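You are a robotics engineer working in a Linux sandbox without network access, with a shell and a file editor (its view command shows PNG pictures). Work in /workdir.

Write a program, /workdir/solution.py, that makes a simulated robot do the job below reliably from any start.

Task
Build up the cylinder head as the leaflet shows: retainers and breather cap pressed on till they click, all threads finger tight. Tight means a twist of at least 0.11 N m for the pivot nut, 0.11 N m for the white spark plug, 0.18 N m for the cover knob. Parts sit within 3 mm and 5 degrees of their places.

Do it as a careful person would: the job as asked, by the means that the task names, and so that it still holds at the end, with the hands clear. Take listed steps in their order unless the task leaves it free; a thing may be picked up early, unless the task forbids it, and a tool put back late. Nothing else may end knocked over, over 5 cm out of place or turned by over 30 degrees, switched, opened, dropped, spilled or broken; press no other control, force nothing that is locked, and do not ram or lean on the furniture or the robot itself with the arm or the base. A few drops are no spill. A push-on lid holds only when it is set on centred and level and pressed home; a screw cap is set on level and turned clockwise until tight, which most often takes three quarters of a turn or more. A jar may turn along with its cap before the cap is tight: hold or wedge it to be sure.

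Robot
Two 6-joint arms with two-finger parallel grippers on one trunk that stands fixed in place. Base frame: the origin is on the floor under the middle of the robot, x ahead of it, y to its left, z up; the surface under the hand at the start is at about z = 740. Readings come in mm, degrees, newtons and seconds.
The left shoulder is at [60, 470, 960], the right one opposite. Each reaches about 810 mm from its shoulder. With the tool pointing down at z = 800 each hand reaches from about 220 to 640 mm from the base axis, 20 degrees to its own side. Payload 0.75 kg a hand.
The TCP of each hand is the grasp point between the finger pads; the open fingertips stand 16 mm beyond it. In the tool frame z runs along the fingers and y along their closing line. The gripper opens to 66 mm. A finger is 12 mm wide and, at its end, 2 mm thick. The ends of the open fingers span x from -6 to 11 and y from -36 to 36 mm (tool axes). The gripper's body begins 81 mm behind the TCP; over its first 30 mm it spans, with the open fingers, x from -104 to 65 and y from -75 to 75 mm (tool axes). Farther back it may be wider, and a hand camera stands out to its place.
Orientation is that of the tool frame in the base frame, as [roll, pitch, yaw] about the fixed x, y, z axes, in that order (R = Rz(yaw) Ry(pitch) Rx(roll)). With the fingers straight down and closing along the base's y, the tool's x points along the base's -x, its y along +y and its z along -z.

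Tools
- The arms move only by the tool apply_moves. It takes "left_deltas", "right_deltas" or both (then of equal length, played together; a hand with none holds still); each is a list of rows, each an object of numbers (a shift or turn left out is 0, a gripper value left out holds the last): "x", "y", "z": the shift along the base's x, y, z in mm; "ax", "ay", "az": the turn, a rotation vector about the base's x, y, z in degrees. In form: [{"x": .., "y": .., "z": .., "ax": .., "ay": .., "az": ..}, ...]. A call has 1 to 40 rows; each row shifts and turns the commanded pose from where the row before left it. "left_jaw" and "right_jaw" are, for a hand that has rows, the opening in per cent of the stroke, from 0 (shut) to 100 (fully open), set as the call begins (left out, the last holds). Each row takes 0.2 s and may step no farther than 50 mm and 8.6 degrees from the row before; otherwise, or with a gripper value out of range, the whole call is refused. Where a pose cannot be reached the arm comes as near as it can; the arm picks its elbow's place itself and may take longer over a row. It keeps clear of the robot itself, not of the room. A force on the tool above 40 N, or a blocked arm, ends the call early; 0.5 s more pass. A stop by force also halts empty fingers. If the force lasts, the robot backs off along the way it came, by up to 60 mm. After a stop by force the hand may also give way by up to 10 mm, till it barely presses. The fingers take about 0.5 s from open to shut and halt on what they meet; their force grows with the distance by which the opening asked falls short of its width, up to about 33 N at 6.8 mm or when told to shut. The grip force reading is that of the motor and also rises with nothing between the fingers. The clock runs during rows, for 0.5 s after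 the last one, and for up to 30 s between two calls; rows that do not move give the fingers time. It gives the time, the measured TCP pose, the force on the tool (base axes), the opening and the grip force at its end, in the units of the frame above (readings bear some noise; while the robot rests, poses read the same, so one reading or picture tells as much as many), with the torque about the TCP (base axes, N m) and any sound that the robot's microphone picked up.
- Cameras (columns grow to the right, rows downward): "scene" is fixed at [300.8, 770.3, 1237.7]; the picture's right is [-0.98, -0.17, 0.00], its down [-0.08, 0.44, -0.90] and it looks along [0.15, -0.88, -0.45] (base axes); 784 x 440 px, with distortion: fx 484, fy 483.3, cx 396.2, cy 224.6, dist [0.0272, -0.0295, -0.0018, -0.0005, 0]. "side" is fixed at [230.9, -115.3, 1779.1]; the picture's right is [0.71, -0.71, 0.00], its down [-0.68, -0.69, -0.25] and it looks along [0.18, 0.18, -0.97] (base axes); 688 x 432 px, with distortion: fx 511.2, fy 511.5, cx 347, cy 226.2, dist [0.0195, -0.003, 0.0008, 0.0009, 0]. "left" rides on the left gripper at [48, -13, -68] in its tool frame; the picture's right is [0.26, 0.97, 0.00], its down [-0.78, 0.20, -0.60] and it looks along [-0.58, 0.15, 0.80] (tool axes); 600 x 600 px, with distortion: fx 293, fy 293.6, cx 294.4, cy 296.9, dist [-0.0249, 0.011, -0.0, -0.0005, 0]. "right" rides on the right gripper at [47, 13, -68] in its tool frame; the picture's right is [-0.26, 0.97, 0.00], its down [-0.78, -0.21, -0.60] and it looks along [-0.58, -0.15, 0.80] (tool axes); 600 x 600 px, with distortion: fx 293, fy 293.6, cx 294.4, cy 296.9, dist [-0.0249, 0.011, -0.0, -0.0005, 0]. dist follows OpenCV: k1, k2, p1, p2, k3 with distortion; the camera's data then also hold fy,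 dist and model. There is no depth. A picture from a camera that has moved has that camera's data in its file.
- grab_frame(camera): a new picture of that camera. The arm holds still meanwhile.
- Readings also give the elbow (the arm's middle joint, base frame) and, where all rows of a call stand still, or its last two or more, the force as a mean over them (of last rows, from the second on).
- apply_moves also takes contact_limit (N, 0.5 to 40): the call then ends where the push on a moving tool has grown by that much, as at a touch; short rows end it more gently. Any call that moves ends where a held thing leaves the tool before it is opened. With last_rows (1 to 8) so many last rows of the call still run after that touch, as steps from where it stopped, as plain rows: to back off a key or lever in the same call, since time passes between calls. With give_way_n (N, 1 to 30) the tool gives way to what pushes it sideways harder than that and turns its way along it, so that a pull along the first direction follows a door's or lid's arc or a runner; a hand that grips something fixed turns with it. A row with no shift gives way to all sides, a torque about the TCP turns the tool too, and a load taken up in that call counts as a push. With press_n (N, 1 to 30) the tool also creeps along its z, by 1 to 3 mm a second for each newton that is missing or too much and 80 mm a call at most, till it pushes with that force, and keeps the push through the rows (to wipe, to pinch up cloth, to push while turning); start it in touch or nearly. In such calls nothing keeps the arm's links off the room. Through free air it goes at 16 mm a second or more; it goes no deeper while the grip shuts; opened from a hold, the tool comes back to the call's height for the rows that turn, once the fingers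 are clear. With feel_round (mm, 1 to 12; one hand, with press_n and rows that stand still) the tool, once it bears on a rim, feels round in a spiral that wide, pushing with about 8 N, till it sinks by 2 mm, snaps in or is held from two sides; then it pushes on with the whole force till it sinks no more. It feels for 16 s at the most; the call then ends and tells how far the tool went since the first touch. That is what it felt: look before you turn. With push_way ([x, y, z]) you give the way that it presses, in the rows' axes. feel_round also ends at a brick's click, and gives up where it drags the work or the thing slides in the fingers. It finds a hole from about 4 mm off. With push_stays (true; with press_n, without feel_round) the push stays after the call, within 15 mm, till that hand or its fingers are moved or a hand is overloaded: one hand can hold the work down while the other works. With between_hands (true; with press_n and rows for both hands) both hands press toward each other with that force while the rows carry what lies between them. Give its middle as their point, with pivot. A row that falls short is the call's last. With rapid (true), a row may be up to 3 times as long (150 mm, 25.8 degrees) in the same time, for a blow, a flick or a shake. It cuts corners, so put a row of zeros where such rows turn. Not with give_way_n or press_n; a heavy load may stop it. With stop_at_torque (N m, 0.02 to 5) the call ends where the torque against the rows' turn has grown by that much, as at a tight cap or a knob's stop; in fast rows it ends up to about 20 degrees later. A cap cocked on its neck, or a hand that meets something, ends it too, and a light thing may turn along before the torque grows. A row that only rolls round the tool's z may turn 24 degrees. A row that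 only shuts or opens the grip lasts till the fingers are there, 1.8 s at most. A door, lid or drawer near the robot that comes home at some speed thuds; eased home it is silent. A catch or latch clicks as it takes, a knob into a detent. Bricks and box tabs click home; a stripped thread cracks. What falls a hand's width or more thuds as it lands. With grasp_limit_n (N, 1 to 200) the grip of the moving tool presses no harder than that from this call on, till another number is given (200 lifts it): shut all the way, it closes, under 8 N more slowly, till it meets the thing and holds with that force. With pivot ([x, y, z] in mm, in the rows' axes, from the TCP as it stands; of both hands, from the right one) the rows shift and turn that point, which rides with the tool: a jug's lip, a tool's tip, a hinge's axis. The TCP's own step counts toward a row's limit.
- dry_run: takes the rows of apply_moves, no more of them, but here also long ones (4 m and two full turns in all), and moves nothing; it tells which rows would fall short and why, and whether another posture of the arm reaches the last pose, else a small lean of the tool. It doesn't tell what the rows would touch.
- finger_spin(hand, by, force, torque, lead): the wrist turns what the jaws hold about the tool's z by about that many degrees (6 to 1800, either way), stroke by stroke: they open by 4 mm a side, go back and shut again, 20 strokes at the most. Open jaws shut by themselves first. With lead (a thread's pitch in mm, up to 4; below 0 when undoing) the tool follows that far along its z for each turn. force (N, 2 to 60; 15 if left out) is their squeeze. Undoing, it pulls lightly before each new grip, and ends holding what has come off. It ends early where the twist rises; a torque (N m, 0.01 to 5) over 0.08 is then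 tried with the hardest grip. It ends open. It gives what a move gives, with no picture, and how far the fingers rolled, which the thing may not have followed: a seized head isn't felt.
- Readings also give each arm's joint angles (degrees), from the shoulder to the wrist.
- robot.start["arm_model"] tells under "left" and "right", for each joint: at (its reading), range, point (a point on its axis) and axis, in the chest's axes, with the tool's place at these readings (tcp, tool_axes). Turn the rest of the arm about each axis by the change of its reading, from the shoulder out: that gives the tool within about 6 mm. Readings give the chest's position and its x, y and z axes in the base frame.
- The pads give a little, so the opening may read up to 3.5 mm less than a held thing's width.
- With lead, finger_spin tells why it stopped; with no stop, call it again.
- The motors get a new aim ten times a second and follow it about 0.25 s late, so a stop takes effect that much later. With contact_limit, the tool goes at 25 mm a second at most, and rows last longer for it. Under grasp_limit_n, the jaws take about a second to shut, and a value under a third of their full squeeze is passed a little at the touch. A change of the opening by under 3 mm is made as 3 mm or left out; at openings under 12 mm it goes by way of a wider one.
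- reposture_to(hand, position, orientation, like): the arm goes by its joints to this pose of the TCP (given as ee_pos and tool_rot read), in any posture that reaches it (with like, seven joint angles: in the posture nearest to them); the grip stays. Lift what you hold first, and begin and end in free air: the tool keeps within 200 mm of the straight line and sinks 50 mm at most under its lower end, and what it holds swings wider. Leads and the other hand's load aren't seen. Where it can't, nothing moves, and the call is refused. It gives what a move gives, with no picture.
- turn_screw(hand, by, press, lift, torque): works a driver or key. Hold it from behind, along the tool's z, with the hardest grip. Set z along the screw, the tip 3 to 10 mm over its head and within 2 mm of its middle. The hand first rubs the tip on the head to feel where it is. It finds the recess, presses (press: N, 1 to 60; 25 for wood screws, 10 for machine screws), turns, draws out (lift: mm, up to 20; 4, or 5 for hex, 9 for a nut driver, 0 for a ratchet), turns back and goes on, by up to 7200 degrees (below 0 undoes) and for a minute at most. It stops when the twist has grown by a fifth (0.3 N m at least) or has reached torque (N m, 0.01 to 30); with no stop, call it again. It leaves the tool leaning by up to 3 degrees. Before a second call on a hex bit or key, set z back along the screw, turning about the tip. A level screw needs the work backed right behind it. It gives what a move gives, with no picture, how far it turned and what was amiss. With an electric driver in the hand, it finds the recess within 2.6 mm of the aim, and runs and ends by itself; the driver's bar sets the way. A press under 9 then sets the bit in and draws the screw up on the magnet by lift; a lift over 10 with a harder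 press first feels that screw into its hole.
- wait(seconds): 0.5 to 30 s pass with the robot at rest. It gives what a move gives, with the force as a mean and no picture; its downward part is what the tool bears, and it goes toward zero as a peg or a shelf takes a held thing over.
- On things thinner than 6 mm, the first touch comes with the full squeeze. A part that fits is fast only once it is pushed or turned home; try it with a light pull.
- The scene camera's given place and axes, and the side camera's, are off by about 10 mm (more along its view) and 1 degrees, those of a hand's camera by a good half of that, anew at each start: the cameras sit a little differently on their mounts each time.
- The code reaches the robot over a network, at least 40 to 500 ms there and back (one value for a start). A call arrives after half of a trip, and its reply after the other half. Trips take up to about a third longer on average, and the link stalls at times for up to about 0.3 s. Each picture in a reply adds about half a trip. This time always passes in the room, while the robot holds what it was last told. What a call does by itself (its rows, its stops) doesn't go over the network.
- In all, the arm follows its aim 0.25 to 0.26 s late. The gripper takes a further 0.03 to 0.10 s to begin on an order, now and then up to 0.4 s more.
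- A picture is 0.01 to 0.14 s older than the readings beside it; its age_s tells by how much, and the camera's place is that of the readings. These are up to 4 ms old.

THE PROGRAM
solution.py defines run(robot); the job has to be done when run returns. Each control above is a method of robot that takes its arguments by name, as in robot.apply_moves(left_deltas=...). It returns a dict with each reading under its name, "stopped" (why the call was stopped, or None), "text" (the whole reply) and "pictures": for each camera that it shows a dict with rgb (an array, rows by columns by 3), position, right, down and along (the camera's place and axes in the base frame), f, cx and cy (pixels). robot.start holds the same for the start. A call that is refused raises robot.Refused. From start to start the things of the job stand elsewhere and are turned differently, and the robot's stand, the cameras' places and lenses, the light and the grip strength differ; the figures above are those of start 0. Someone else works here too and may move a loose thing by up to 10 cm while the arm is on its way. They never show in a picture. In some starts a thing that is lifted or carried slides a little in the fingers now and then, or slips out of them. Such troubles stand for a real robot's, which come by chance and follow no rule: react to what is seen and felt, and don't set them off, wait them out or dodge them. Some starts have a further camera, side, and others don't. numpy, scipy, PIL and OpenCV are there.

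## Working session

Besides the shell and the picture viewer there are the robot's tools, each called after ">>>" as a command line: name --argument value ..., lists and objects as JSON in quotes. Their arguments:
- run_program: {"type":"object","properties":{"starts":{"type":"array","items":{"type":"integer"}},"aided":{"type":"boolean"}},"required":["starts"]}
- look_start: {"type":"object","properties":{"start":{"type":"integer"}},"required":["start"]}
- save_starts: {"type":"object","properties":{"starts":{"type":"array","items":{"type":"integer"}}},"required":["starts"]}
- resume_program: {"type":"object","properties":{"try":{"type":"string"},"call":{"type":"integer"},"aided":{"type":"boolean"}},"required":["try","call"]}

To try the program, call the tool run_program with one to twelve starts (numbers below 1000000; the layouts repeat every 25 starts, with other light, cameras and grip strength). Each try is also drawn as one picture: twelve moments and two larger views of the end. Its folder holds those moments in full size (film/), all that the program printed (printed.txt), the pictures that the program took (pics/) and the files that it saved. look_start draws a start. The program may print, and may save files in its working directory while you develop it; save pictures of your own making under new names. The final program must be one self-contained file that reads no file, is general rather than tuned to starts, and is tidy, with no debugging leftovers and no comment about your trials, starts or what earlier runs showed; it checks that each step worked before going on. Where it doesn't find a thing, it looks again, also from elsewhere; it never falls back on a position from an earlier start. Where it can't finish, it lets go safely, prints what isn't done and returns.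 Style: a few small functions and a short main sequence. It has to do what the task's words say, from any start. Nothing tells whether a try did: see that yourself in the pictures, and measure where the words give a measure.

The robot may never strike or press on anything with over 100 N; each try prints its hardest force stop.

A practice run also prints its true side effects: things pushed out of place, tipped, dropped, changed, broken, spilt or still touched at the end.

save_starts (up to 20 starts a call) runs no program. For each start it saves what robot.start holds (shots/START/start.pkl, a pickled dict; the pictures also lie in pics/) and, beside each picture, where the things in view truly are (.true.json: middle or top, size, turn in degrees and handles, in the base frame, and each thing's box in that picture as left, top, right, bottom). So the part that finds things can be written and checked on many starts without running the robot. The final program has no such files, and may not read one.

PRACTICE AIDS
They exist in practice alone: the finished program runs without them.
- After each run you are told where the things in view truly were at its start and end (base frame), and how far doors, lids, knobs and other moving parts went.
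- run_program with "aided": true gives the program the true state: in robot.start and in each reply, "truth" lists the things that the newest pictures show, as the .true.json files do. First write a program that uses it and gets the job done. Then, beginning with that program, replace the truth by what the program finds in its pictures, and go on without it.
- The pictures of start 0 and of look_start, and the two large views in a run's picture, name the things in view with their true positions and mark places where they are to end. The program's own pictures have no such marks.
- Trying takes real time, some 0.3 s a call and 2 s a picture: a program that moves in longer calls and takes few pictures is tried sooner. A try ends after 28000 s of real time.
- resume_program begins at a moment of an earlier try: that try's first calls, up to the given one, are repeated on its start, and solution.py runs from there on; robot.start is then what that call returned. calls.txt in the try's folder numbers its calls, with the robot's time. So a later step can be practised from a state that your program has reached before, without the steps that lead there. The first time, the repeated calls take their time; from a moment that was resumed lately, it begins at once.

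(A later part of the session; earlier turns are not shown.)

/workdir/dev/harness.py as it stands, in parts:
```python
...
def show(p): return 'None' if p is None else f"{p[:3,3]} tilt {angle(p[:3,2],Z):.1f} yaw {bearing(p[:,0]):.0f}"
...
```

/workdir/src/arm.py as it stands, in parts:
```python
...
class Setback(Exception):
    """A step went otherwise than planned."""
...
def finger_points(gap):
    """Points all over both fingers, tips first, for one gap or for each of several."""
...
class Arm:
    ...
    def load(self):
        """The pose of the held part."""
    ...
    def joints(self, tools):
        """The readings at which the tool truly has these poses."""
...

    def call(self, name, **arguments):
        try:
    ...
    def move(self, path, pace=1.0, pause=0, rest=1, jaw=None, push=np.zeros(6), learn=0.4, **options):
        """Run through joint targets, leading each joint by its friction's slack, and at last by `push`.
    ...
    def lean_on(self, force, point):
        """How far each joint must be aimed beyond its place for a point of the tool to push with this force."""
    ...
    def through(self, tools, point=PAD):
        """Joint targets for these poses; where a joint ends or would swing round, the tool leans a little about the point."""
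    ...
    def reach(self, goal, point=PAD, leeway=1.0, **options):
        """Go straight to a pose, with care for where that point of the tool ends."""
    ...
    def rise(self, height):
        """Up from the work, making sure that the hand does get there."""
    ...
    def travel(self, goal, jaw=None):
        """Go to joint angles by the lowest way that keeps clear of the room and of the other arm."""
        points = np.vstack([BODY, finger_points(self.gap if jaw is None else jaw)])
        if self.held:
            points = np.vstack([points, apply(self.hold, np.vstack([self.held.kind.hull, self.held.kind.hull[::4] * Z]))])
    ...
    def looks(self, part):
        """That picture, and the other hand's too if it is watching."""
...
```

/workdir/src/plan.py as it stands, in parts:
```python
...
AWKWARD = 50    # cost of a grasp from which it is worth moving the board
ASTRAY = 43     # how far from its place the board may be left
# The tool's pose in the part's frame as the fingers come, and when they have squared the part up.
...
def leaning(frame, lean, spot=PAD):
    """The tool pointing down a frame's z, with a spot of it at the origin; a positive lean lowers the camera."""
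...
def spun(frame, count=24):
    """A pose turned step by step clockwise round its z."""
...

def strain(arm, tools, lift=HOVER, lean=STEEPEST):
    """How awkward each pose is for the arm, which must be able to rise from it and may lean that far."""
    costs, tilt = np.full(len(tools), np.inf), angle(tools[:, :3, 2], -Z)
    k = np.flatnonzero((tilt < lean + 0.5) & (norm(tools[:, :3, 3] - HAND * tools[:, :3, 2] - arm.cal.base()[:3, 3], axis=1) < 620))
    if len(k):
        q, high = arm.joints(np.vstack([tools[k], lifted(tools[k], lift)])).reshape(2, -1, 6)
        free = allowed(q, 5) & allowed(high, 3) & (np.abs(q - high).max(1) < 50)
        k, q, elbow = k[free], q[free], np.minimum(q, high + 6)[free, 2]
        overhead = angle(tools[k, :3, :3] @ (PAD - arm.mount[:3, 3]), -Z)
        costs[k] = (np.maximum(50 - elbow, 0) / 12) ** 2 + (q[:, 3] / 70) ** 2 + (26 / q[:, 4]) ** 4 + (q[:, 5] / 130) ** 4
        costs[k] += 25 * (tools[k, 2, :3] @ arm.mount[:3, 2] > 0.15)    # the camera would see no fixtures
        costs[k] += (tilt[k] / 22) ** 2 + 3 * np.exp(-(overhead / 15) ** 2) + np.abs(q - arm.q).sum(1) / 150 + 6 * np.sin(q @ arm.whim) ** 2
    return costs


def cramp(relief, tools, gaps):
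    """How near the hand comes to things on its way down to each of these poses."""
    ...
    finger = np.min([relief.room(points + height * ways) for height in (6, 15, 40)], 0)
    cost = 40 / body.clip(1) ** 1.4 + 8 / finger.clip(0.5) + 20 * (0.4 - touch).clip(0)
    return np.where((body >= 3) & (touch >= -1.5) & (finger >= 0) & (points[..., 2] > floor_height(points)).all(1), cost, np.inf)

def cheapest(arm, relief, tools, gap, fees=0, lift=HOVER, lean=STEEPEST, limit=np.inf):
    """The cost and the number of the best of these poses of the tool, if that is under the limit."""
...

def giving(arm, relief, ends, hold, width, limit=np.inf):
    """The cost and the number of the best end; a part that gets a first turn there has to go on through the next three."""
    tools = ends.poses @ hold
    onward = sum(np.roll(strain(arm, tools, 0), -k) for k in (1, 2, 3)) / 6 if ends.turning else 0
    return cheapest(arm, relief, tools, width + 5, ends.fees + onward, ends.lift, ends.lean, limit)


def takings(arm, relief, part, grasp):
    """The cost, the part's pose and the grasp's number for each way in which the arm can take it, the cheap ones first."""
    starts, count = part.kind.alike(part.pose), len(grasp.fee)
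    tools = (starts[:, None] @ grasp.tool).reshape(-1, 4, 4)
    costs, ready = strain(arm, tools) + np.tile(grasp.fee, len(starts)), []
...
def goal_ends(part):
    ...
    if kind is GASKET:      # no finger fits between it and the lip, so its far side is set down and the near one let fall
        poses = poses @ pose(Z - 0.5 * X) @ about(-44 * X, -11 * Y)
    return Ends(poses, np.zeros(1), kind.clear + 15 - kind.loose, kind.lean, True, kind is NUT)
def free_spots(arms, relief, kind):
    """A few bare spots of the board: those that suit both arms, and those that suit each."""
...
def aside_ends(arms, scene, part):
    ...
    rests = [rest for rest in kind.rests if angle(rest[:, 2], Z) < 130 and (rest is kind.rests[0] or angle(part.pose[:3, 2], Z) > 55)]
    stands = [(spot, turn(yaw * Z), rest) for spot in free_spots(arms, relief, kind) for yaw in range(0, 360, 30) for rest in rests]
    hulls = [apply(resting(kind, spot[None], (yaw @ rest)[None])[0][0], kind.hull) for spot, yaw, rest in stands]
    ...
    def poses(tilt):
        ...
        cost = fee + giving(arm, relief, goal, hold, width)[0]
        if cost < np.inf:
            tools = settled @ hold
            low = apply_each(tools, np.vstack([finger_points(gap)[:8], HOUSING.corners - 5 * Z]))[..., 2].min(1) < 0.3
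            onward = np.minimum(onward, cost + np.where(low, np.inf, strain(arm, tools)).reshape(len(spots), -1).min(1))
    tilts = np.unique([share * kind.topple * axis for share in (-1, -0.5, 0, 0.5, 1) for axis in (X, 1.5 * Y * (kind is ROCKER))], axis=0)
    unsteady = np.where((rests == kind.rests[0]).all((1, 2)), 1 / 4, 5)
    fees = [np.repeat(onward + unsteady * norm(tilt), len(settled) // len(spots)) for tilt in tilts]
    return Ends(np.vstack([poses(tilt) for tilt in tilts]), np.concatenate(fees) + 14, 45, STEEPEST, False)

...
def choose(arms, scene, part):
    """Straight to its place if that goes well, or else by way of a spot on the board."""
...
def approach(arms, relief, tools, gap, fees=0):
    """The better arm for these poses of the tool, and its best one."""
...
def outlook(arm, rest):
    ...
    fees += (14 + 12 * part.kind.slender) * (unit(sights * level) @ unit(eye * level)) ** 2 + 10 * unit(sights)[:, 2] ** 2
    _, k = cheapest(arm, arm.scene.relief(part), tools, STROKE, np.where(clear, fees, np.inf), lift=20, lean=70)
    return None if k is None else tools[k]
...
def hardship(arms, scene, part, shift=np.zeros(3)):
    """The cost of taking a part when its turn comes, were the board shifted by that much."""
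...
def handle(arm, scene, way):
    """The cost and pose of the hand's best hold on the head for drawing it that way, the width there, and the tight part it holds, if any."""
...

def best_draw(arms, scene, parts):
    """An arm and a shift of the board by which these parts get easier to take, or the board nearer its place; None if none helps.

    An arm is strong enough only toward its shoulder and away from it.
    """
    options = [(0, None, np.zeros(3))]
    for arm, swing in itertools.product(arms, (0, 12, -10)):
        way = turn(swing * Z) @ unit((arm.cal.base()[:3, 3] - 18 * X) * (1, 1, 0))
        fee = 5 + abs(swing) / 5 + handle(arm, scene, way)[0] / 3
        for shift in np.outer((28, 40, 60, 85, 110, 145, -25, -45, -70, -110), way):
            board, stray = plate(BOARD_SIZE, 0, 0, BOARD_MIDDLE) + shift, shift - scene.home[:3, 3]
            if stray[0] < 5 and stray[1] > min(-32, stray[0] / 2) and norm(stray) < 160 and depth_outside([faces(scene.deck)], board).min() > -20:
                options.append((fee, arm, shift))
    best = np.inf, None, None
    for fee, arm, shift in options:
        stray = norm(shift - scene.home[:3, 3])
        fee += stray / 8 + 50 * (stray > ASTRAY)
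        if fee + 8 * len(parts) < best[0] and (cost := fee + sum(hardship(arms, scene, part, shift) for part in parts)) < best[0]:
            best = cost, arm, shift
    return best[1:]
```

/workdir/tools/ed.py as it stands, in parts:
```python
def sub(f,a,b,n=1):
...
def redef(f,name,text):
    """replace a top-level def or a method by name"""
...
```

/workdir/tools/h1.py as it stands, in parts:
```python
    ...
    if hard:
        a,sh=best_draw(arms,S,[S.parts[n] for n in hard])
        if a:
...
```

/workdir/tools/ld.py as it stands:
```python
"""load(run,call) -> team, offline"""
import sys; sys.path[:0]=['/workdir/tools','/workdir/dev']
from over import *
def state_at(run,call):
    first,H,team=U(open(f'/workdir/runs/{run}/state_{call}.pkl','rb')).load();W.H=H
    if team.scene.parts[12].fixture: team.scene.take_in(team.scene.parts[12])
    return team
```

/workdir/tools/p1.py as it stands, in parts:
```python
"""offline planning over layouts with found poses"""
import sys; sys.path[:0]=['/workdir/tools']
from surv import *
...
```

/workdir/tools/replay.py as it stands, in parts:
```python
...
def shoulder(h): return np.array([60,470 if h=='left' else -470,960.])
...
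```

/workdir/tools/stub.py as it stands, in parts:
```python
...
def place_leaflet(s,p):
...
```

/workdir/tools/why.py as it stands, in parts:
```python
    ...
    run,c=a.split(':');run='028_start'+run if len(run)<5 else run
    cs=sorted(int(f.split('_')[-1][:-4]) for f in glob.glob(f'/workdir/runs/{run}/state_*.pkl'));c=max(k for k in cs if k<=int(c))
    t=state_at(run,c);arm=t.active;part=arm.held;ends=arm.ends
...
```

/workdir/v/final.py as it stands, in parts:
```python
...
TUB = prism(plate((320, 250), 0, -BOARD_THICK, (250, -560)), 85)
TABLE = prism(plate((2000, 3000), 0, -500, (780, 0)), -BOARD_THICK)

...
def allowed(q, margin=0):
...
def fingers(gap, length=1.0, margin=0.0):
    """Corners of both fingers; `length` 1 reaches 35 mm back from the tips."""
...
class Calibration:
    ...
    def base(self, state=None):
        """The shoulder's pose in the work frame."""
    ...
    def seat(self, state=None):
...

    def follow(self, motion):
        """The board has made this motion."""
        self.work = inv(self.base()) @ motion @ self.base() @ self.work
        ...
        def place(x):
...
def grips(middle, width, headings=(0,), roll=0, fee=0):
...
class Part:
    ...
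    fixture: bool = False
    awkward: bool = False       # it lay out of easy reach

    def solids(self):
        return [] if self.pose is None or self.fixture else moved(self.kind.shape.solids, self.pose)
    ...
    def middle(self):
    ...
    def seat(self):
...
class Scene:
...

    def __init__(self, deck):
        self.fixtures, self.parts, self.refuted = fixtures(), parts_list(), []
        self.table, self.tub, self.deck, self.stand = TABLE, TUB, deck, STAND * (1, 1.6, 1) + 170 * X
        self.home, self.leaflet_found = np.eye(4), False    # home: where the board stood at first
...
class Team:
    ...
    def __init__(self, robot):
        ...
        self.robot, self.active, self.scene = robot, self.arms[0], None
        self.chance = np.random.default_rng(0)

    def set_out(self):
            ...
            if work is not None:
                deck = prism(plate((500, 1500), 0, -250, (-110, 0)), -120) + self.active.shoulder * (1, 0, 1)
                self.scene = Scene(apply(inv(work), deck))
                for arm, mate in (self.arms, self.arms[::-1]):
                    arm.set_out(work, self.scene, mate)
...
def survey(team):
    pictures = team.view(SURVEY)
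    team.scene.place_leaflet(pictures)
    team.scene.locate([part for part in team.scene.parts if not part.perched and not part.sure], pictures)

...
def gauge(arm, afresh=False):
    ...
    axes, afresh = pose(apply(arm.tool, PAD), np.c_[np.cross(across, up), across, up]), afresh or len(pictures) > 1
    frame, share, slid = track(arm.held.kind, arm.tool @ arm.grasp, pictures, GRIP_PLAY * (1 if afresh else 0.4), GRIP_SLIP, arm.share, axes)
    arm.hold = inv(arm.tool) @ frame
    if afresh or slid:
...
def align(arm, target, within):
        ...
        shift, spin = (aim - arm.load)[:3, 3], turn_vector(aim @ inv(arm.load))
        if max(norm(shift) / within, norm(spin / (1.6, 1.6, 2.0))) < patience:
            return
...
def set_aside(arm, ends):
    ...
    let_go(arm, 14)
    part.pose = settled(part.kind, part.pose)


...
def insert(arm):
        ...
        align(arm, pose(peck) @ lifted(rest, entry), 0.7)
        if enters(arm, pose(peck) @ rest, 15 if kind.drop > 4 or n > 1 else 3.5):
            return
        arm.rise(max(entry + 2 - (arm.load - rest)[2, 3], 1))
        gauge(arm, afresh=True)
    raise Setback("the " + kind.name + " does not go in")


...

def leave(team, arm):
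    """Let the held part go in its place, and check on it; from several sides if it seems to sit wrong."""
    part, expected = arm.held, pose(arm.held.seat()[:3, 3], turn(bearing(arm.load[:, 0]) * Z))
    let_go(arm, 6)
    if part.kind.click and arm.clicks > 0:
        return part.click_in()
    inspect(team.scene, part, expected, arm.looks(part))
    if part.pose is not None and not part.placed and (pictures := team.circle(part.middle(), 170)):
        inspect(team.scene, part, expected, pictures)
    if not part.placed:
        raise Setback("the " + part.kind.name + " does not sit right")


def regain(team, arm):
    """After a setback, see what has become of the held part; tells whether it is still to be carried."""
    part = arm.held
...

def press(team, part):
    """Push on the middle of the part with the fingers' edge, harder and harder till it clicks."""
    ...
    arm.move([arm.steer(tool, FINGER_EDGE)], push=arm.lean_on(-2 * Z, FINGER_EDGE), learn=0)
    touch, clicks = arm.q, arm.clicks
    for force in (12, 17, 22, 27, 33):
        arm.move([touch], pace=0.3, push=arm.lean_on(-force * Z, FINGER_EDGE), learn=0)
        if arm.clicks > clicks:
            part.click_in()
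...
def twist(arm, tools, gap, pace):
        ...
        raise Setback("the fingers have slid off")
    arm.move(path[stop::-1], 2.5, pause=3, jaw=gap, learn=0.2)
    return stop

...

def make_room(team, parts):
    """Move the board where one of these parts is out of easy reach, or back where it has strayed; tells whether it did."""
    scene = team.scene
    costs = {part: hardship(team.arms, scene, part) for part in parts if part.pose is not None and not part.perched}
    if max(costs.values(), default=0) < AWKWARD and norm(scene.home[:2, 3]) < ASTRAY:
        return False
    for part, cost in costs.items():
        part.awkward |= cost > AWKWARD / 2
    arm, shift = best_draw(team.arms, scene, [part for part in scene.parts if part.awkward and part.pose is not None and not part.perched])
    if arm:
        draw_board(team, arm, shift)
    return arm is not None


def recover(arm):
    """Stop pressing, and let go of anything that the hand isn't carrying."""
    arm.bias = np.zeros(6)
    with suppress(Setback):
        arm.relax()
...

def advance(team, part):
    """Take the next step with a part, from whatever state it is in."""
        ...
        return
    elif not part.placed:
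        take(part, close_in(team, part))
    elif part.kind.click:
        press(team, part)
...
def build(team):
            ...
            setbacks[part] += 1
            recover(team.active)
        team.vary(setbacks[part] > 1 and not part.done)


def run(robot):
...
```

```bash
cd /workdir && cp -r src v/src_ctx17 && cat tools/ed.py && cat > v/e18.py <<'E'
import sys; sys.path.insert(0,'/workdir/tools')
from ed import *
sub('plan','''ASTRAY = 43 ''','''RISKY = 150     # cost of a pose that leaves no margin
ASTRAY = 43 ''')
redef('plan','strain','''def strain(arm, tools, lift=HOVER, lean=STEEPEST):
    """How awkward each pose is for the arm, which should be able to rise from it and should lean no farther than that."""
    costs, tilt = np.full(len(tools), np.inf), angle(tools[:, :3, 2], -Z)
    k = np.flatnonzero((tilt < lean + 9.5) & (arm.spare(tools) > -14))
    if len(k):
        q, high = arm.joints(np.vstack([tools[k], lifted(tools[k], lift)])).reshape(2, -1, 6)
        costs[k] = RISKY * ~(allowed(q, 5) & allowed(high, 3) & (tilt[k] < lean + 0.5))
        costs[k] += (np.maximum(50 - np.minimum(q, high + 6)[:, 2], 0) / 12) ** 2 + (q[:, 3] / 70) ** 2 + (26 / q[:, 4]) ** 4 + (q[:, 5] / 130) ** 4
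        overhead = angle(tools[k, :3, :3] @ (PAD - arm.mount[:3, 3]), -Z)
        costs[k] += 25 * (tools[k, 2, :3] @ arm.mount[:3, 2] > 0.15)    # the camera would see no fixtures
        costs[k] += (tilt[k] / 22) ** 2 + 3 * np.exp(-(overhead / 15) ** 2) + np.abs(q - arm.q).sum(1) / 150 + 6 * np.sin(q @ arm.whim) ** 2
        costs[k[~allowed(q, 1) | (np.abs(q - high).max(1) > 50)]] = np.inf
    return costs
''')
sub('plan','''20 * (0.4 - touch).clip(0)
    return np.where((body >= 3) & (touch >= -1.5) &''','''20 * (0.4 - touch).clip(0) + RISKY * (touch < -1.5)
    return np.where((body >= 3) & (touch >= -3) &''')
redef('plan','giving','''def giving(arm, relief, ends, hold, width, limit=np.inf):
    """The cost and the number of the best end; a part that gets a first turn there should go on through the next three.

    Some reach is to be left over, since a part seldom sits in the fingers quite as planned.
    """
    tools = ends.poses @ hold
    fees = ends.fees + 20 * ends.final * np.exp(-arm.spare(lifted(tools, ends.lift)).clip(0) / 14)
    if ends.turning:
        fees = fees + np.minimum(sum(np.roll(strain(arm, tools, 0), -k) for k in (1, 2, 3)) / 6, RISKY)
    return cheapest(arm, relief, tools, width + 5, fees, ends.lift, ends.lean, limit)
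''')
sub('plan','poses @ pose(Z - 0.5 * X) @','poses @ pose(Z - 1.5 * X) @')
sub('plan','free_spots(arms, relief, kind) for yaw','free_spots(arms, scene.relief(), kind) for yaw')
sub('plan','''        if cost < np.inf:
            tools = settled @ hold
            low = apply_each(tools, np.vstack([finger_points(gap)[:8], HOUSING.corners - 5 * Z]))[..., 2].min(1) < 0.3
            onward = np.minimum(onward, cost + np.where(low, np.inf, strain(arm, tools)).reshape(len(spots), -1).min(1))
''','''        if cost < RISKY:
            tools = settled @ hold
            low = apply_each(tools, np.vstack([finger_points(gap)[:8], HOUSING.corners - 5 * Z]))[..., 2].min(1) < 0.3
            costs = cost + np.where(low, np.inf, strain(arm, tools)).reshape(len(spots), -1)
            if len(k := np.flatnonzero(costs.min(1) < onward)):
                best = tools.reshape(len(spots), -1, 4, 4)[k, costs[k].argmin(1)]
                onward[k] = np.minimum(onward[k], costs[k].min(1) + cramp(relief, best, gap) - 3)
''')
sub('plan','np.concatenate(fees) + 14, 45','np.concatenate(fees) + 14 + 15 * part.detours, 45')
sub('plan','lift=20, lean=70)','lift=20, lean=70, limit=RISKY)')
redef('plan','handle','''def handle(arm, scene, shift):
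    """The cost and pose of the hand's best hold on the head for shifting it, the width there, and the tight part it holds, if any."""
    rockers, nuts = ([part for part in scene.parts if part.kind is kind] for kind in (ROCKER, NUT))
    spots = [(nut.goal[:3, 3] + (0.5 + 6 * rocker.placed) * Z, 8, None) for rocker, nut in zip(rockers, nuts) if not nut.placed]
    tight = [part for part in scene.parts if part.kind.thread and part.done]
    spots = spots or [((part.goal @ part.kind.grips[0].frame)[:3, 3], part.kind.grips[0].width, part) for part in tight[-1:]]
    skews, relief, options = np.arange(-30, 31, 10), scene.relief(), [(np.inf, None, None, None)]
    for spot, width, part in spots:
        tools = np.array([leaning(pose(spot, turn((bearing(shift) + side + skew) * Z)), lean)
                          for skew in skews for side in (90, -90) for lean in range(-45, 46, 9)])
        fees = np.repeat((skews / 10) ** 2, len(tools) // len(skews)) + strain(arm, pose(shift + 15 * unit(shift)) @ tools, 40)
        cost, k = cheapest(arm, relief, tools, width + 14, fees, lift=40, limit=RISKY)
        options += [(cost, tools[k], width, part)] if k is not None else []
    return min(options, key=lambda option: option[0])
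''')
redef('plan','best_draw','''def best_draw(arms, scene, parts):
    """An arm and a shift of the board by which these parts, the first above all, get easier to take, or the board nearer its place.

    An arm is strong enough only toward its shoulder and away from it. The arm is None if no shift helps.
    """
    options = [(None, np.zeros(3))]
    for arm, swing in itertools.product(arms, (0, 12, -10)):
        way = turn(swing * Z) @ unit((arm.cal.base()[:3, 3] - 18 * X) * (1, 1, 0))
        for shift in np.outer((28, 40, 60, 85, 110, 145, -25, -45, -70, -110), way):
            board, stray = plate(BOARD_SIZE, 0, 0, BOARD_MIDDLE) + shift, shift - scene.home[:3, 3]
            if stray[0] < 5 and stray[1] > min(-32, stray[0] / 2 - 10) and norm(stray) < 160 and depth_outside([faces(scene.deck)], board).min() > -25:
                options.append((arm, shift))
    best = np.inf, None, None
    for arm, shift in options:
        stray = norm(shift - scene.home[:3, 3])
        cost = stray / (8 if parts else 2) + 50 * (stray > ASTRAY) + (5 + handle(arm, scene, shift)[0] / 4 if arm else 0)
        for part in parts:
            if cost < best[0]:
                cost += hardship(arms, scene, part, shift) * (1 if part is parts[0] else 0.6)
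        if cost < best[0]:
            best = cost, arm, shift
    return best[1:]
''')
sub('parts','''    awkward: bool = False       # it lay out of easy reach
''','''    awkward: bool = False       # it lay out of easy reach
    detours: int = 0            # how often it was set aside
''')
sub('arm','''    def call(self, name''','''    def spare(self, tools):
        """How much farther than to these poses the arm could stretch."""
        return UPPER + FORE - norm(tools[:, :3, 3] - HAND * tools[:, :3, 2] - self.cal.base()[:3, 3], axis=1)

    def call(self, name''')
sub('arm','''        points = np.vstack([BODY, finger_points(self.gap if jaw is None else jaw)])
''','''        goal, points = goal.clip(*LIMITS.T), np.vstack([BODY, finger_points(self.gap if jaw is None else jaw)])
''')
sub('find','''    def __init__(self, deck):
''','''    def __init__(self):
''')
sub('find','TABLE, TUB, deck, STAND','TABLE, TUB, None, STAND')
sub('find','''    def follow(self, motion):
        """The board has made this motion; what''','''    def place_deck(self, left, right):
        """The robot's deck lies under its shoulders."""
        self.deck = apply(pose((left + right) / 2, turn((bearing(left - right) - 90) * Z)), DECK)

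    def follow(self, motion):
        """The board has made this motion; what''')
sub('world','''TABLE = prism(''','''DECK = prism(plate((500, 1500), 0, -250, (-110, 0)), -120)     # from between the shoulders
TABLE = prism(''')
sub('job','''                deck = prism(plate((500, 1500), 0, -250, (-110, 0)), -120) + self.active.shoulder * (1, 0, 1)
                self.scene = Scene(apply(inv(work), deck))
''','''                self.scene = Scene()
                self.scene.place_deck(*[apply(inv(work), arm.shoulder) for arm in self.arms])
''')
sub('job','''    team.scene.place_leaflet(pictures)
''','''    team.scene.place_deck(*[arm.cal.base()[:3, 3] for arm in team.arms])
    team.scene.place_leaflet(pictures)
''')
sub('job','''        self.chance = np.random.default_rng(0)
''','''        self.chance, self.draws = np.random.default_rng(0), Counter()
''')
sub('job','''    frame, share, slid = track(arm.held.kind, arm.tool @ arm.grasp, pictures, GRIP_PLAY * (1 if afresh else 0.4), GRIP_SLIP, arm.share, axes)
''','''    usual = min(arm.share, 0.7) if arm.held.kind.coiled else arm.share
    frame, share, slid = track(arm.held.kind, arm.tool @ arm.grasp, pictures, GRIP_PLAY * (1 if afresh else 0.4), GRIP_SLIP, usual, axes)
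''')
sub('job','norm(spin / (1.6, 1.6, 2.0))','norm(spin / (1.6, 1.6, 1 if arm.held.kind is GASKET else 2))')
sub('job','''    part.pose = settled(part.kind, part.pose)
    note("aside"''','''    part.pose, part.detours = settled(part.kind, part.pose), part.detours + 1
    note("aside"''')
sub('job','''15 if kind.drop > 4 or n > 1 else 3.5):
            return
''','''15 if kind.drop > 4 or n > 1 else 3.5):
            if kind is GASKET:      # hook its far side on the lip, so that the near one clears it
                arm.reach(lifted(rest @ pose(6 * X), -3.2) @ inv(arm.hold), pace=0.3, learn=0)
                note("hook", arm, arm.load[:3, 3])  # dev
            return
''')
redef('job','leave','''def leave(team, arm):
    """Let the held part go in its place, and check on it; from several sides if it seems to sit wrong."""
    part, expected = arm.held, pose(arm.held.seat()[:3, 3], turn(bearing(arm.load[:, 0]) * Z))
    let_go(arm, 6)
    if part.kind.click and arm.clicks > 0:
        return part.click_in()
    inspect(team.scene, part, expected, arm.looks(part))
    for attempt in range(3 if part.kind is GASKET else 1):
        if part.pose is not None and not part.placed and attempt:
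            shove(team, part)
        if part.pose is not None and not part.placed and (pictures := team.circle(part.middle(), 170)):
            inspect(team.scene, part, expected, pictures)
    if not part.placed:
        raise Setback("the " + part.kind.name + " does not sit right")
''')
sub('job','''def press(team, part):''','''def shove(team, gasket):
    """A gasket that has caught on the lip overhangs on its low side; push that in with the shut fingers."""
    way = turn(90 * round(bearing(gasket.pose[:, 2]) / 90) * Z) @ X
    spots = [gasket.goal[:3, 3] + 60 * way + aside * np.cross(Z, way) + 1.5 * Z for aside in (0, 26, -26)]
    tools = np.vstack([leaning(spun(pose(spot), 12), lean) for spot in spots for lean in range(-36, 37, 12)])
    arm, tool = approach(team.arms, team.scene.relief(), tools, 0, np.repeat((0, 4, 4), len(tools) // 3))
    if arm is None:
        raise Setback("no hand can push the gasket")
    straddle(team, arm, tool, 0)
    tips = apply(tool, finger_points(0)[:16])
    stride = (tips @ way).min() - (apply(gasket.goal, GASKET.hull) @ way).max()
    arm.reach(pose(-(stride + 2) * way) @ tool, pace=0.15, learn=0)
    note("shove", arm, way, stride)  # dev
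    arm.reach(tool, learn=0)
    arm.rise(45)


def press(team, part):''')
sub('job','''    touch, clicks = arm.q, arm.clicks
    for force in (12, 17, 22, 27, 33):
        arm.move([touch], pace=0.3, push=arm.lean_on(-force * Z, FINGER_EDGE), learn=0)
''','''    touch, start, clicks = arm.q, arm.tool, arm.clicks
    for force in (12, 17, 22, 27, 31):
        drift = (apply(arm.tool - start, FINGER_EDGE) * (1, 1, 0)).clip(-2, 2)
        arm.move([touch], pace=0.3, push=arm.lean_on(-force * Z - drift, FINGER_EDGE), learn=0)
''')
sub('job','''    arm.move(path[stop::-1], 2.5, pause=3, jaw=gap, learn=0.2)
''','''    back = path[stop::-1]
    if angle(tools[0][:3, 2], -Z) > 3 and len(back) > 1:    # a leaning hand dips on its way
        back = [*arm.through(lifted(tools[stop::-1], 12)), path[0]]
    arm.move(back, 2.5, pause=3, jaw=gap, learn=0.2)
''')
redef('job','make_room','''def make_room(team, parts):
    """Move the board where one of these parts is out of easy reach, and back once no such part is left; tells whether it did."""
    scene = team.scene
    lying = [part for part in scene.parts if part.pose is not None and not part.perched]
    costs = {part: hardship(team.arms, scene, part) for part in parts if part in lying}
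    cause = next((part for part, cost in costs.items() if cost > AWKWARD), None)
    for part, cost in costs.items():
        part.awkward |= cause is not None and cost > AWKWARD / 2
    waiting = sorted((part for part in lying if part.awkward), key=lambda part: part is not cause)
    if team.draws[cause] >= 3 or (cause is None and (waiting or norm(scene.home[:2, 3]) < ASTRAY)):
        return False
    arm, shift = best_draw(team.arms, scene, waiting)
    note("room", [round(cost) for cost in costs.values()], arm and arm.side, shift)  # dev
    if arm:
        team.draws[cause] += 1
        draw_board(team, arm, shift)
    return arm is not None
''')
sub('job','''            recover(team.active)
''','''            recover(team.active)
            if part.perched and not part.placed:
                part.lose()
''')
E
python3 v/e18.py && grep -n "Scene(" tools/*.py dev/*.py src/*.py | cut -c1-140; cat tools/p1.py | head -40; sed -n 1,200p src/geom.py | grep -n -A4 "def lifted\|def bearing\|def about"
```

```text
def sub(f,a,b,n=1):
    f=f if '/' in f else f'/workdir/src/{f}.py'
    s=open(f).read();assert s.count(a)>=1,(f,a);open(f,'w').write(s.replace(a,b) if n==0 else s.replace(a,b,n))
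def redef(f,name,text):
    """replace a top-level def or a method by name"""
    import re
    f=f if '/' in f else f'/workdir/src/{f}.py'
    L=open(f).read().split('\n');i=next(k for k,l in enumerate(L) if re.match(rf'\s*(def|class) {name}\b',l));ind=len(L[i])-len(L[i].lstrip())
    j=next((k for k in range(i+1,len(L)) if L[k].strip() and len(L[k])-len(L[k].lstrip())<=ind),len(L))
    while not L[j-1].strip(): j-=1
    if not text:
        while j<len(L) and not L[j].strip(): j+=1
    open(f,'w').write('\n'.join(L[:i]+(text.strip('\n').split('\n') if text else [])+L[j:]))
tools/f2.py:10:    t0=time.time();P,T=survey(L);S=Scene(prism(plate((500,1300),0,-50,(-520,0)),90));S.place_leaflet(P);S.locate([p for p in 
tools/f6.py:8:    c=apply(f,k.middle);S=Scene(prism(plate((500,1300),0,-50,(-520,0)),90));S.leaflet=FOUND[L][1];S.study(P,*S.parts);N=best_v
tools/f7.py:9:    c=C[0]['c'];print(a,c,C[0]['tilt'],len(C));S=Scene(prism(plate((500,1300),0,-50,(-520,0)),90));S.leaflet=FOUND[L][1];S.stu
tools/g3.py:26:            p=picture(e);S=Scene(TUB);p.blind=moved(p.fingers+S.fixtures.solids+[s for nm,f in e['parts'] for s in moved(KIND
tools/i1.py:14:        S=Scene(deck);eye=e['pose'][:3,3]
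tools/p1.py:8:    T,H=start_truth(L);work=pose(H);S=Scene(apply(inv(work),prism(plate((500,1500),0,-250,(-110,0)),-120)+(60,0,960)));S.stand
tools/sp.py:21:        S=Scene(TABLE-1000*Z);me=None
tools/sp2.py:7:        F=pose((-4,float(y),96));S=Scene(TABLE-1000*Z)
tools/tint.py:3:S=Scene();ims=[]
tools/tw2.py:19:    P,T=survey(L);S=Scene(prism(plate((500,1300),0,-50,(-520,0)),90));S.place_leaflet(P);S.locate([p for p in S.parts if p.k
dev/phys.py:26:    W.scene=scene=Scene();work=find_board([Picture(p) for p in robot.start['pictures'].values()])
dev/phys.py:41:    W.robot=Rec(robot);W.first,W.H,W.work,parts,arms=pickle.load(open(path,'rb'));W.scene=Scene();W.arms={};W.robot.note(firs
src/job.py:29:                self.scene = Scene()
"""offline planning over layouts with found poses"""
import sys; sys.path[:0]=['/workdir/tools']
from surv import *
from job import *
KINDS={k.name:k for k in NAMES.values()}
FOUND={**pickle.load(open('/workdir/v/foundA.pkl','rb')),**pickle.load(open('/workdir/v/foundB.pkl','rb'))}
def team_for(L):
    T,H=start_truth(L);work=pose(H);S=Scene(apply(inv(work),prism(plate((500,1500),0,-250,(-110,0)),-120)+(60,0,960)));S.stand=FOUND[L][1]
    for name,f,sc,ok,t in FOUND[L][0]:
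        p=next(p for p in S.parts if p.kind.name==name and p.pose is None);p.pose=f
    arms=[]
    for s in('left','right'):
        a=Arm.__new__(Arm);a.side=s;a.shoulder=shoulder(s);a.mount=MOUNT[s];a.scene=S;a.cal=Calibration(pose(-a.shoulder)@work,a.mount);a.q=np.array([-10*np.sign(a.shoulder[1]),-25,125,0,70,0]);a.whim=np.zeros(6);a.held=None;arms.append(a)
    arms[0].mate,arms[1].mate=arms[::-1]
    for a in arms: a.parked=True;a.gap=66
    return arms,S,H
def lean_of(g): return round(np.degrees(np.arctan2(-g.tool[2,0],-g.tool[2,2])))
if __name__=='__main__':
  for L in map(int,sys.argv[1:]):
    arms,S,H=team_for(L);o=[];t0=time.time()
    for part in S.parts:
        k=part.kind;w=k.name.split()[-1][:3]+':'
        try:
            for n in range(4):
                plan=choose(arms,S,part);c,j=giving(plan.arm,S.relief(part),plan.ends,plan.grasp.hold,plan.grasp.width);end=plan.ends.poses[j]
                w+=f"{plan.arm.side[0]}{plan.cost:.0f}/{lean_of(plan.grasp)}"+(f"~{norm(turn_vector(inv(plan.grasp.tool)@plan.grasp.hold)):.0f}" if np.abs(plan.grasp.tool-plan.grasp.hold).max()>.01 else '')+('' if plan.ends.final else f"({end[0,3]:.0f},{end[1,3]:.0f},{angle(end[:3,2],Z):.0f})>")
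                if plan.ends.final:
                    if k is GASKET: w+=f"d{end[2,3]-98:.0f}"
                    break
                rest=min(k.rests,key=lambda r:norm(r[2]-end[2,:3]) if k.turns<3 else min(abs(r[2,2]-e[2,2]) for e in k.alike(end)));best=None
                up=end[2,:3];want=rest[2] if k.turns<3 else (np.sign(up[2])*Z if abs(rest[2,2])>.9 else unit(up*(1,1,0)))
                fix=turn(unit(np.cross(want,up))*angle(want,up));part.pose=resting(k,apply(end,k.middle)[None,:2],(end[:3,:3]@fix)[None])[0][0];part.perched=False
            part.pose=lifted(part.goal,k.loose);part.perched=True
            if k.thread: a,T=stroke(arms,S,part);w+=f" s{a.side[0]}{15*(len(T)-1)}/{angle(T[0][:3,2],-Z):.0f}"
            if k.click:
                tools=np.vstack([leaning(spun(lifted(part.pose,k.click[0])),lean,FINGER_EDGE) for lean in range(9,50,8)]);a,t=approach(arms,S.relief(part),tools,k.click[1]);w+=f" p{angle(t[:3,2],-Z):.0f}" if a else ' NOPRESS'
        except Setback as e: w+=' !!'+str(e)
        part.pose=part.goal;part.perched=True;o.append(w)
    print(L,H[:2],' '.join(o),f'{time.time()-t0:.0f}s',flush=True)
37:def bearing(v):
38-    return np.degrees(np.arctan2(v[1], v[0]))
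39-
40-
41-def pose(place=(0, 0, 0), rotation=np.eye(3)):
--
59:def lifted(frame, height, way=Z):
60-    return pose(height * way) @ frame
61-
62-
63:def about(point, degrees):
64-    """The motion that turns round a point."""
65-    return pose(point, turn(degrees)) @ pose(-np.asarray(point, float))
66-
67-
```

```bash
cd /workdir && cat > v/e18b.py <<'E'
import sys; sys.path.insert(0,'/workdir/tools')
from ed import *
redef('job','leave','''def leave(team, arm):
    """Let the held part go in its place, and check on it; from several sides if it seems to sit wrong."""
    part, expected = arm.held, pose(arm.held.seat()[:3, 3], turn(bearing(arm.load[:, 0]) * Z))
    let_go(arm, 6)
    if part.kind.click and arm.clicks > 0:
        return part.click_in()
    inspect(team.scene, part, expected, arm.looks(part))
    if part.pose is not None and not part.placed and (pictures := team.circle(part.middle(), 170)):
        inspect(team.scene, part, expected, pictures)
    if not part.placed:
        raise Setback("the " + part.kind.name + " does not sit right")
''')
sub('job','''            if part.perched and not part.placed:
                part.lose()
''','')
sub('job','-(stride + 2) * way','-(stride + 3) * way')
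sub('job','''    arm.reach(tool, learn=0)
    arm.rise(45)
''','''    arm.reach(tool, learn=0)
    arm.rise(45)
    gasket.lose()
''')
sub('job','''def advance(team, part):''','''def fetch(team, part):
    """Take a part up, unless it only needs a push."""
    caught = part.kind is GASKET and part.perched and norm((part.pose - part.goal)[:3, 3]) < 12
    team.tally[GASKET] += caught
    try:
        if caught and team.tally[GASKET] % 4:
            shove(team, part)
        else:
            take(part, close_in(team, part))
    except Setback:
        if part.perched:    # the fingers may have moved it
            part.lose()
        raise


def advance(team, part):''')
sub('job','''    elif not part.placed:
        take(part, close_in(team, part))
    elif part.kind.click:''','''    elif not part.placed:
        fetch(team, part)
    elif part.kind.click:''')
sub('job','self.chance, self.draws =','self.chance, self.tally =')
sub('job','team.draws[','team.tally[',0)
sub('/workdir/tools/p1.py','S=Scene(apply(inv(work),prism(plate((500,1500),0,-250,(-110,0)),-120)+(60,0,960)));','S=Scene();S.place_deck(*[apply(inv(work),shoulder(s)) for s in("left","right")]);')
sub('/workdir/tools/p1.py','part.perched=False','part.perched=False;part.detours+=1')
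sub('/workdir/tools/f2.py','S=Scene(prism(plate((500,1300),0,-50,(-520,0)),90));','S=Scene();S.deck=prism(plate((500,1300),0,-50,(-520,0)),90);')
sub('/workdir/tools/ld.py','    return team','    team.scene.place_deck(*[a.cal.base()[:3,3] for a in team.arms]);team.tally=Counter()\n    return team')
E
python3 v/e18b.py && cat > v/t18.py <<'E'
import sys; sys.path[:0]=['/workdir/tools']
from ld import *
def last(run,c): 
    return max(k for k in (int(f.split('_')[-1][:-4]) for f in glob.glob(f'/workdir/runs/{run}/state_*.pkl')) if k<=c)
for run,c,ns in(('028_start129',113,[3]),('028_start140',66,[13,14]),('028_start140',121,[13,14]),('028_start140',390,[])):
    t=state_at(run,last(run,c));t0=time.time();a,s=best_draw(t.arms,t.scene,[t.scene.parts[n] for n in ns]);print(run,c,t.scene.home[:2,3],a and a.side,s,[round(hardship(t.arms,t.scene,t.scene.parts[n],s)) for n in ns],a and handle(a,t.scene,s)[0],f'{time.time()-t0:.0f}s')
t=state_at('028_start125',1522);p=t.scene.parts[14]
for d in(0,1,2):
    p.detours=d;t0=time.time();pl=choose(t.arms,t.scene,p);e=pl.ends.poses[giving(pl.arm,t.scene.relief(p),pl.ends,pl.grasp.hold,pl.grasp.width)[1]];print('cap',d,round(pl.cost),pl.ends.final,show(e),f'{time.time()-t0:.0f}s')
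for run,c in(('028_start133',1028),('028_start141',598)):
    t=state_at(run,last(run,c));a=t.active
    if a.ends.poses is not None: print(run,a.held.kind.name,giving(a,t.scene.relief(a.held),a.ends,inv(a.hold),a.gap))
for run in('028_start145','028_start149','028_start133','028_start125'):
    for f in sorted(glob.glob(f'/workdir/runs/{run}/state_*.pkl'),key=lambda f:int(f.split('_')[-1][:-4])):
        t=state_at(run,int(f.split('_')[-1][:-4])) if int(f.split('_')[-1][:-4])>600 else None
        if t and (g:=t.scene.parts[11]).perched and not g.placed:
            for w in range(0,360,90):
                way=turn(w*Z)@X
                spots=[g.goal[:3,3]+60*way+aside*np.cross(Z,way)+1.5*Z for aside in(0,26,-26)]
                tools=np.vstack([leaning(spun(pose(spot),12),lean) for spot in spots for lean in range(-36,37,12)])
                r=min(((*cheapest(arm,t.scene.relief(),tools,0,np.repeat((0,4,4),len(tools)//3),lift=40),arm.side) for arm in t.arms),key=lambda x:x[0])
                print(run,show(g.pose),'low side',round(bearing(g.pose[:,2])),w,f'cost {r[0]:.0f}',r[2],r[1] is not None and (apply(tools[r[1]],PAD),round(angle(tools[r[1]][:3,2],-Z))))
            break
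E
python3 v/t18.py
```

```text
028_start129 113 [0. 0.] right [-131.8  -60.5    0. ] [21] 4.393182927280881 18s
028_start140 66 [ 39.3 -39.1] right [-30.2 -51.8   0. ] [7, 71] 6.73416025742149 46s
028_start140 121 [ 71.7 -88.9] left [  45.5 -100.1   -0. ] [5, 5] 26.064962438577446 16s
028_start140 390 [ 31.3 -50.3] left [ 19.7 -40.5  -0. ] [] 24.394894346051352 7s
cap 0 41 True [ 44.4   4.  156.4] tilt 0.0 yaw 75 6s
cap 1 41 True [ 44.4   4.  156.4] tilt 0.0 yaw 75 7s
cap 2 41 True [ 44.4   4.  156.4] tilt 0.0 yaw 75 7s
028_start133 gasket (np.float64(190.052472859896), np.int64(1))
028_start141 pivot nut (np.float64(173.11764377130797), np.int64(4))
028_start145 [ 19.   -0.1 101.2] tilt 4.1 yaw -180 low side -10 0 cost 3 right (array([78. ,  0. , 99.5]), 0)
028_start145 [ 19.   -0.1 101.2] tilt 4.1 yaw -180 low side -10 90 cost 3 right (array([18. , 60. , 99.5]), 0)
028_start145 [ 19.   -0.1 101.2] tilt 4.1 yaw -180 low side -10 180 cost 7 right (array([-42. ,  26. ,  99.5]), 0)
028_start145 [ 19.   -0.1 101.2] tilt 4.1 yaw -180 low side -10 270 cost 3 right (array([ 18. , -60. ,  99.5]), 0)
028_start149 [ 18.6  -0.7 101.3] tilt 4.6 yaw -180 low side 20 0 cost 3 right (array([78. ,  0. , 99.5]), 0)
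028_start149 [ 18.6  -0.7 101.3] tilt 4.6 yaw -180 low side 20 90 cost 3 right (array([18. , 60. , 99.5]), 0)
028_start149 [ 18.6  -0.7 101.3] tilt 4.6 yaw -180 low side 20 180 cost 7 right (array([-42. ,  26. ,  99.5]), 0)
028_start149 [ 18.6  -0.7 101.3] tilt 4.6 yaw -180 low side 20 270 cost 3 right (array([ 18. , -60. ,  99.5]), 0)
028_start133 [ 14.9   0.7 102.2] tilt 4.4 yaw 2 low side -178 0 cost 7 left (array([78. ,  0. , 99.5]), 36)
028_start133 [ 14.9   0.7 102.2] tilt 4.4 yaw 2 low side -178 90 cost 4 left (array([18. , 60. , 99.5]), 12)
028_start133 [ 14.9   0.7 102.2] tilt 4.4 yaw 2 low side -178 180 cost 10 left (array([-42. ,  26. ,  99.5]), 12)
028_start133 [ 14.9   0.7 102.2] tilt 4.4 yaw 2 low side -178 270 cost 4 right (array([ 18. , -60. ,  99.5]), 0)
028_start125 [ 21.    0.4 102.2] tilt 5.7 yaw -179 low side -1 0 cost 10 left (array([78. ,  0. , 99.5]), 36)
028_start125 [ 21.    0.4 102.2] tilt 5.7 yaw -179 low side -1 90 cost 5 left (array([18. , 60. , 99.5]), 0)
028_start125 [ 21.    0.4 102.2] tilt 5.7 yaw -179 low side -1 180 cost 8 right (array([-42. , -26. ,  99.5]), 24)
028_start125 [ 21.    0.4 102.2] tilt 5.7 yaw -179 low side -1 270 cost 4 right (array([ 18. , -60. ,  99.5]), 24)
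```

```bash
cd /workdir && cat tools/st2.sh; sh tools/st2.sh 29 0.05 40 0.12 2>&1 | tail -40 | cut -c1-220
```

```text
export OMP_NUM_THREADS=1 OPENBLAS_NUM_THREADS=1; cd /workdir
(timeout 550 python3 tools/stub.py $1 $2 > v/a.txt 2>&1 & timeout 550 python3 tools/stub.py $3 $4 > v/b.txt 2>&1; wait)
tail -n 8 v/a.txt; tail -n 8 v/b.txt
for s in $1 $3; do echo "-- $s"; grep -A8 "hook error\|Traceback" /tmp/stub/x_start$s/log.txt | tail -n 20; grep "SETBACK" /tmp/stub/x_start$s/log.txt | sed 's/ F \[.*//; s/^[0-9]* !! SETBACK//' | sort | uniq -c; done
not done []
950 END t=1607 real=207 not done: []
not done ['spring', 'spring', 'retainer', 'retainer', 'rod', 'rod', 'arm', 'arm', 'nut', 'nut', 'plug', 'gasket', 'cover', 'knob', 'cap']
583 END t=622 real=78 not done: ['spring', 'spring', 'retainer', 'retainer', 'rod', 'rod', 'arm', 'arm', 'nut', 'nut', 'plug', 'gasket', 'cover', 'knob', 'cap']
-- 29
      1  arm the fingers did not close on the rocker arm
      1  knob the force on the tool passed its limit
      1  nut the fingers did not close on the pivot nut
      1  nut the force on the tool passed its limit
      2  retainer the force on the tool passed its limit
      1  rod the force on the tool passed its limit
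      1  rod the push rod is not under the hand
-- 40
      1  spring the fingers did not close on the valve spring
      2  spring the force on the tool passed its limit
     12  spring the valve spring can't be put there as it is held
      2  spring the valve spring does not go in
```

```bash
cd /workdir && grep -vE '^[0-9]+     ' /tmp/stub/x_start40/log.txt | grep -vE ' (near|lower|gauge|caught|watch) ' | sed 's/  */ /g' | cut -c1-140 | head -50;  grep -E ' gauge ' /tmp/stub/x_start40/log.txt | sed 's/  */ /g' | cut -c1-170 | sed -n '1,12p'
```

```text
24 survey
24 room [4, 4, 8, 4, 4, 5, 3, 2, 200, 39] right [-15.1 -23.6 0. ]
37 draw [ 9.4 -31.1 138.5] roll 80.6 F [0, 0, 0] T [0, 0, 0] gap 8 [ -8.4 -10. 1. ]
38 draw [ 2.4 -43.9 137.9] roll 80.9 F [0, 0, 0] T [0, 0, 0] gap 8 [-15.4 -22.9 0.4]
41 drawn [-15.4 -22.9 0. ] 0.0
60 survey
60 == spring#0 placed=False t=95 real=37 cpu=33
60 plan spring right cost 9 lean 9 w 19 gap 31.0 final True tilt 9
63 confirm [-136.6 95.1 0.1] tilt 0.0 yaw -22 0.00 |unseen
72 !! SETBACK spring the fingers did not close on the valve spring F [0, 0, 0] T [0, 0, 0] gap 0 
73 == spring#0 placed=False t=113 real=39 cpu=35
73 plan spring right cost 6 lean 9 w 19 gap 31.0 final True tilt 9
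75 confirm [-136.6 95.1 0.1] tilt 0.0 yaw -22 0.00 |unseen
86 == spring#0 placed=False t=126 real=40 cpu=36
206 !! SETBACK spring the valve spring does not go in F [0, 0, 0] T [0, 0, 0] gap 18 
208 == spring#0 placed=False t=240 real=42 cpu=38
211 !! SETBACK spring the valve spring can't be put there as it is held F [0, 0, 0] T [0, 0, 0] gap 18 
212 == spring#0 placed=False t=244 real=43 cpu=38
215 !! SETBACK spring the valve spring can't be put there as it is held F [0, 0, 0] T [0, 0, 0] gap 18 
216 == spring#0 placed=False t=249 real=45 cpu=40
219 !! SETBACK spring the valve spring can't be put there as it is held F [0, 0, 0] T [0, 0, 0] gap 18 
220 == spring#0 placed=False t=254 real=48 cpu=42
232 aside [ 88.3 -274. 0. ] tilt 0.0 yaw -60 0.00 |unseen
232 == spring#0 placed=False t=268 real=50 cpu=43
232 plan spring right cost 7 lean 9 w 19 gap 31.0 final True tilt 9
234 confirm [ 88.3 -274. 0. ] tilt 0.0 yaw -60 0.00 |unseen
249 == spring#0 placed=False t=285 real=51 cpu=44
303 !! SETBACK spring the force on the tool passed its limit F [0, 0, 0] T [0, 0, 0] gap 18 
304 == spring#0 placed=False t=338 real=52 cpu=45
307 !! SETBACK spring the valve spring can't be put there as it is held F [0, 0, 0] T [0, 0, 0] gap 18 
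308 == spring#0 placed=False t=342 real=52 cpu=45
311 !! SETBACK spring the valve spring can't be put there as it is held F [0, 0, 0] T [0, 0, 0] gap 18 
312 == spring#0 placed=False t=347 real=54 cpu=47
315 !! SETBACK spring the valve spring can't be put there as it is held F [0, 0, 0] T [0, 0, 0] gap 18 
316 == spring#0 placed=False t=352 real=57 cpu=49
328 aside [-130.8 -46.2 0. ] tilt 0.0 yaw -15 0.00 |unseen
328 == spring#0 placed=False t=366 real=58 cpu=50
328 plan spring right cost 9 lean 9 w 19 gap 31.0 final True tilt 9
330 confirm [-130.8 -46.2 0. ] tilt 0.0 yaw -15 0.00 |unseen
347 == spring#0 placed=False t=384 real=60 cpu=51
457 !! SETBACK spring the valve spring does not go in F [0, 0, 0] T [0, 0, 0] gap 18 
459 == spring#0 placed=False t=487 real=61 cpu=52
462 !! SETBACK spring the valve spring can't be put there as it is held F [0, 0, 0] T [0, 0, 0] gap 18 
463 == spring#0 placed=False t=491 real=62 cpu=52
466 !! SETBACK spring the valve spring can't be put there as it is held F [0, 0, 0] T [0, 0, 0] gap 18 
467 == spring#0 placed=False t=496 real=64 cpu=54
470 !! SETBACK spring the valve spring can't be put there as it is held F [0, 0, 0] T [0, 0, 0] gap 18 
471 == spring#0 placed=False t=500 real=67 cpu=56
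483 aside [ 21.3 -255.1 0. ] tilt 0.0 yaw 0 0.00 |unseen
483 == spring#0 placed=False t=515 real=68 cpu=57
86 gauge 0.85/1 [-137.5 91.9 41.4] tilt 0.2 yaw 98 dhold [-0. -0. 0.] [0. 0. 0.] gap 18 |unseen
88 gauge 0.85/1 [ -5.2 18.6 147.8] tilt 0.2 yaw 0 dhold [-0. -0. 0.] [0. 0. 0.] gap 18 |unseen
90 gauge 0.85/1 [ -4.4 19.7 135.2] tilt 0.7 yaw -0 dhold [-0. -0. 0.] [0. 0. 0.] gap 18 |unseen
92 gauge 0.85/1 [ -4.2 19.5 127. ] tilt 1.3 yaw -0 dhold [-0. -0. 0.] [0. 0. 0.] gap 18 |unseen
94 gauge 0.85/1 [ -6.8 18.2 123.9] tilt 1.9 yaw -0 dhold [ 0. -0. -0.] [0. 0. 0.] gap 18 |unseen
96 gauge 0.85/1 [ -7.2 17.6 102.5] tilt 1.1 yaw 0 dhold [-0. 0. -0.] [0. 0. 0.] gap 18 |unseen
98 gauge 0.85/1 [-7.4 17.6 93.3] tilt 1.3 yaw 0 dhold [ 0. 0. -0.] [0. 0. 0.] gap 18 |unseen
100 gauge 0.85/1 [ -8.6 15.9 134.9] tilt 1.5 yaw 0 dhold [-0. 0. 0.] [0. 0. 0.] gap 18 |unseen
102 gauge 0.85/1 [ -4.5 19.2 135.4] tilt 0.2 yaw -0 dhold [-0. -0. 0.] [0. 0. 0.] gap 18 |unseen
104 gauge 0.85/1 [ -4.6 19.3 135.4] tilt 0.2 yaw 0 dhold [0. 0. 0.] [0. 0. 0.] gap 18 |unseen
106 gauge 0.85/1 [ -5.1 19.8 135.4] tilt 0.2 yaw -0 dhold [-0. -0. 0.] [0. 0. 0.] gap 18 |unseen
108 gauge 0.85/1 [ -5.1 19.9 136.4] tilt 0.3 yaw 0 dhold [-0. -0. 0.] [0. 0. 0.] gap 18 |unseen
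```

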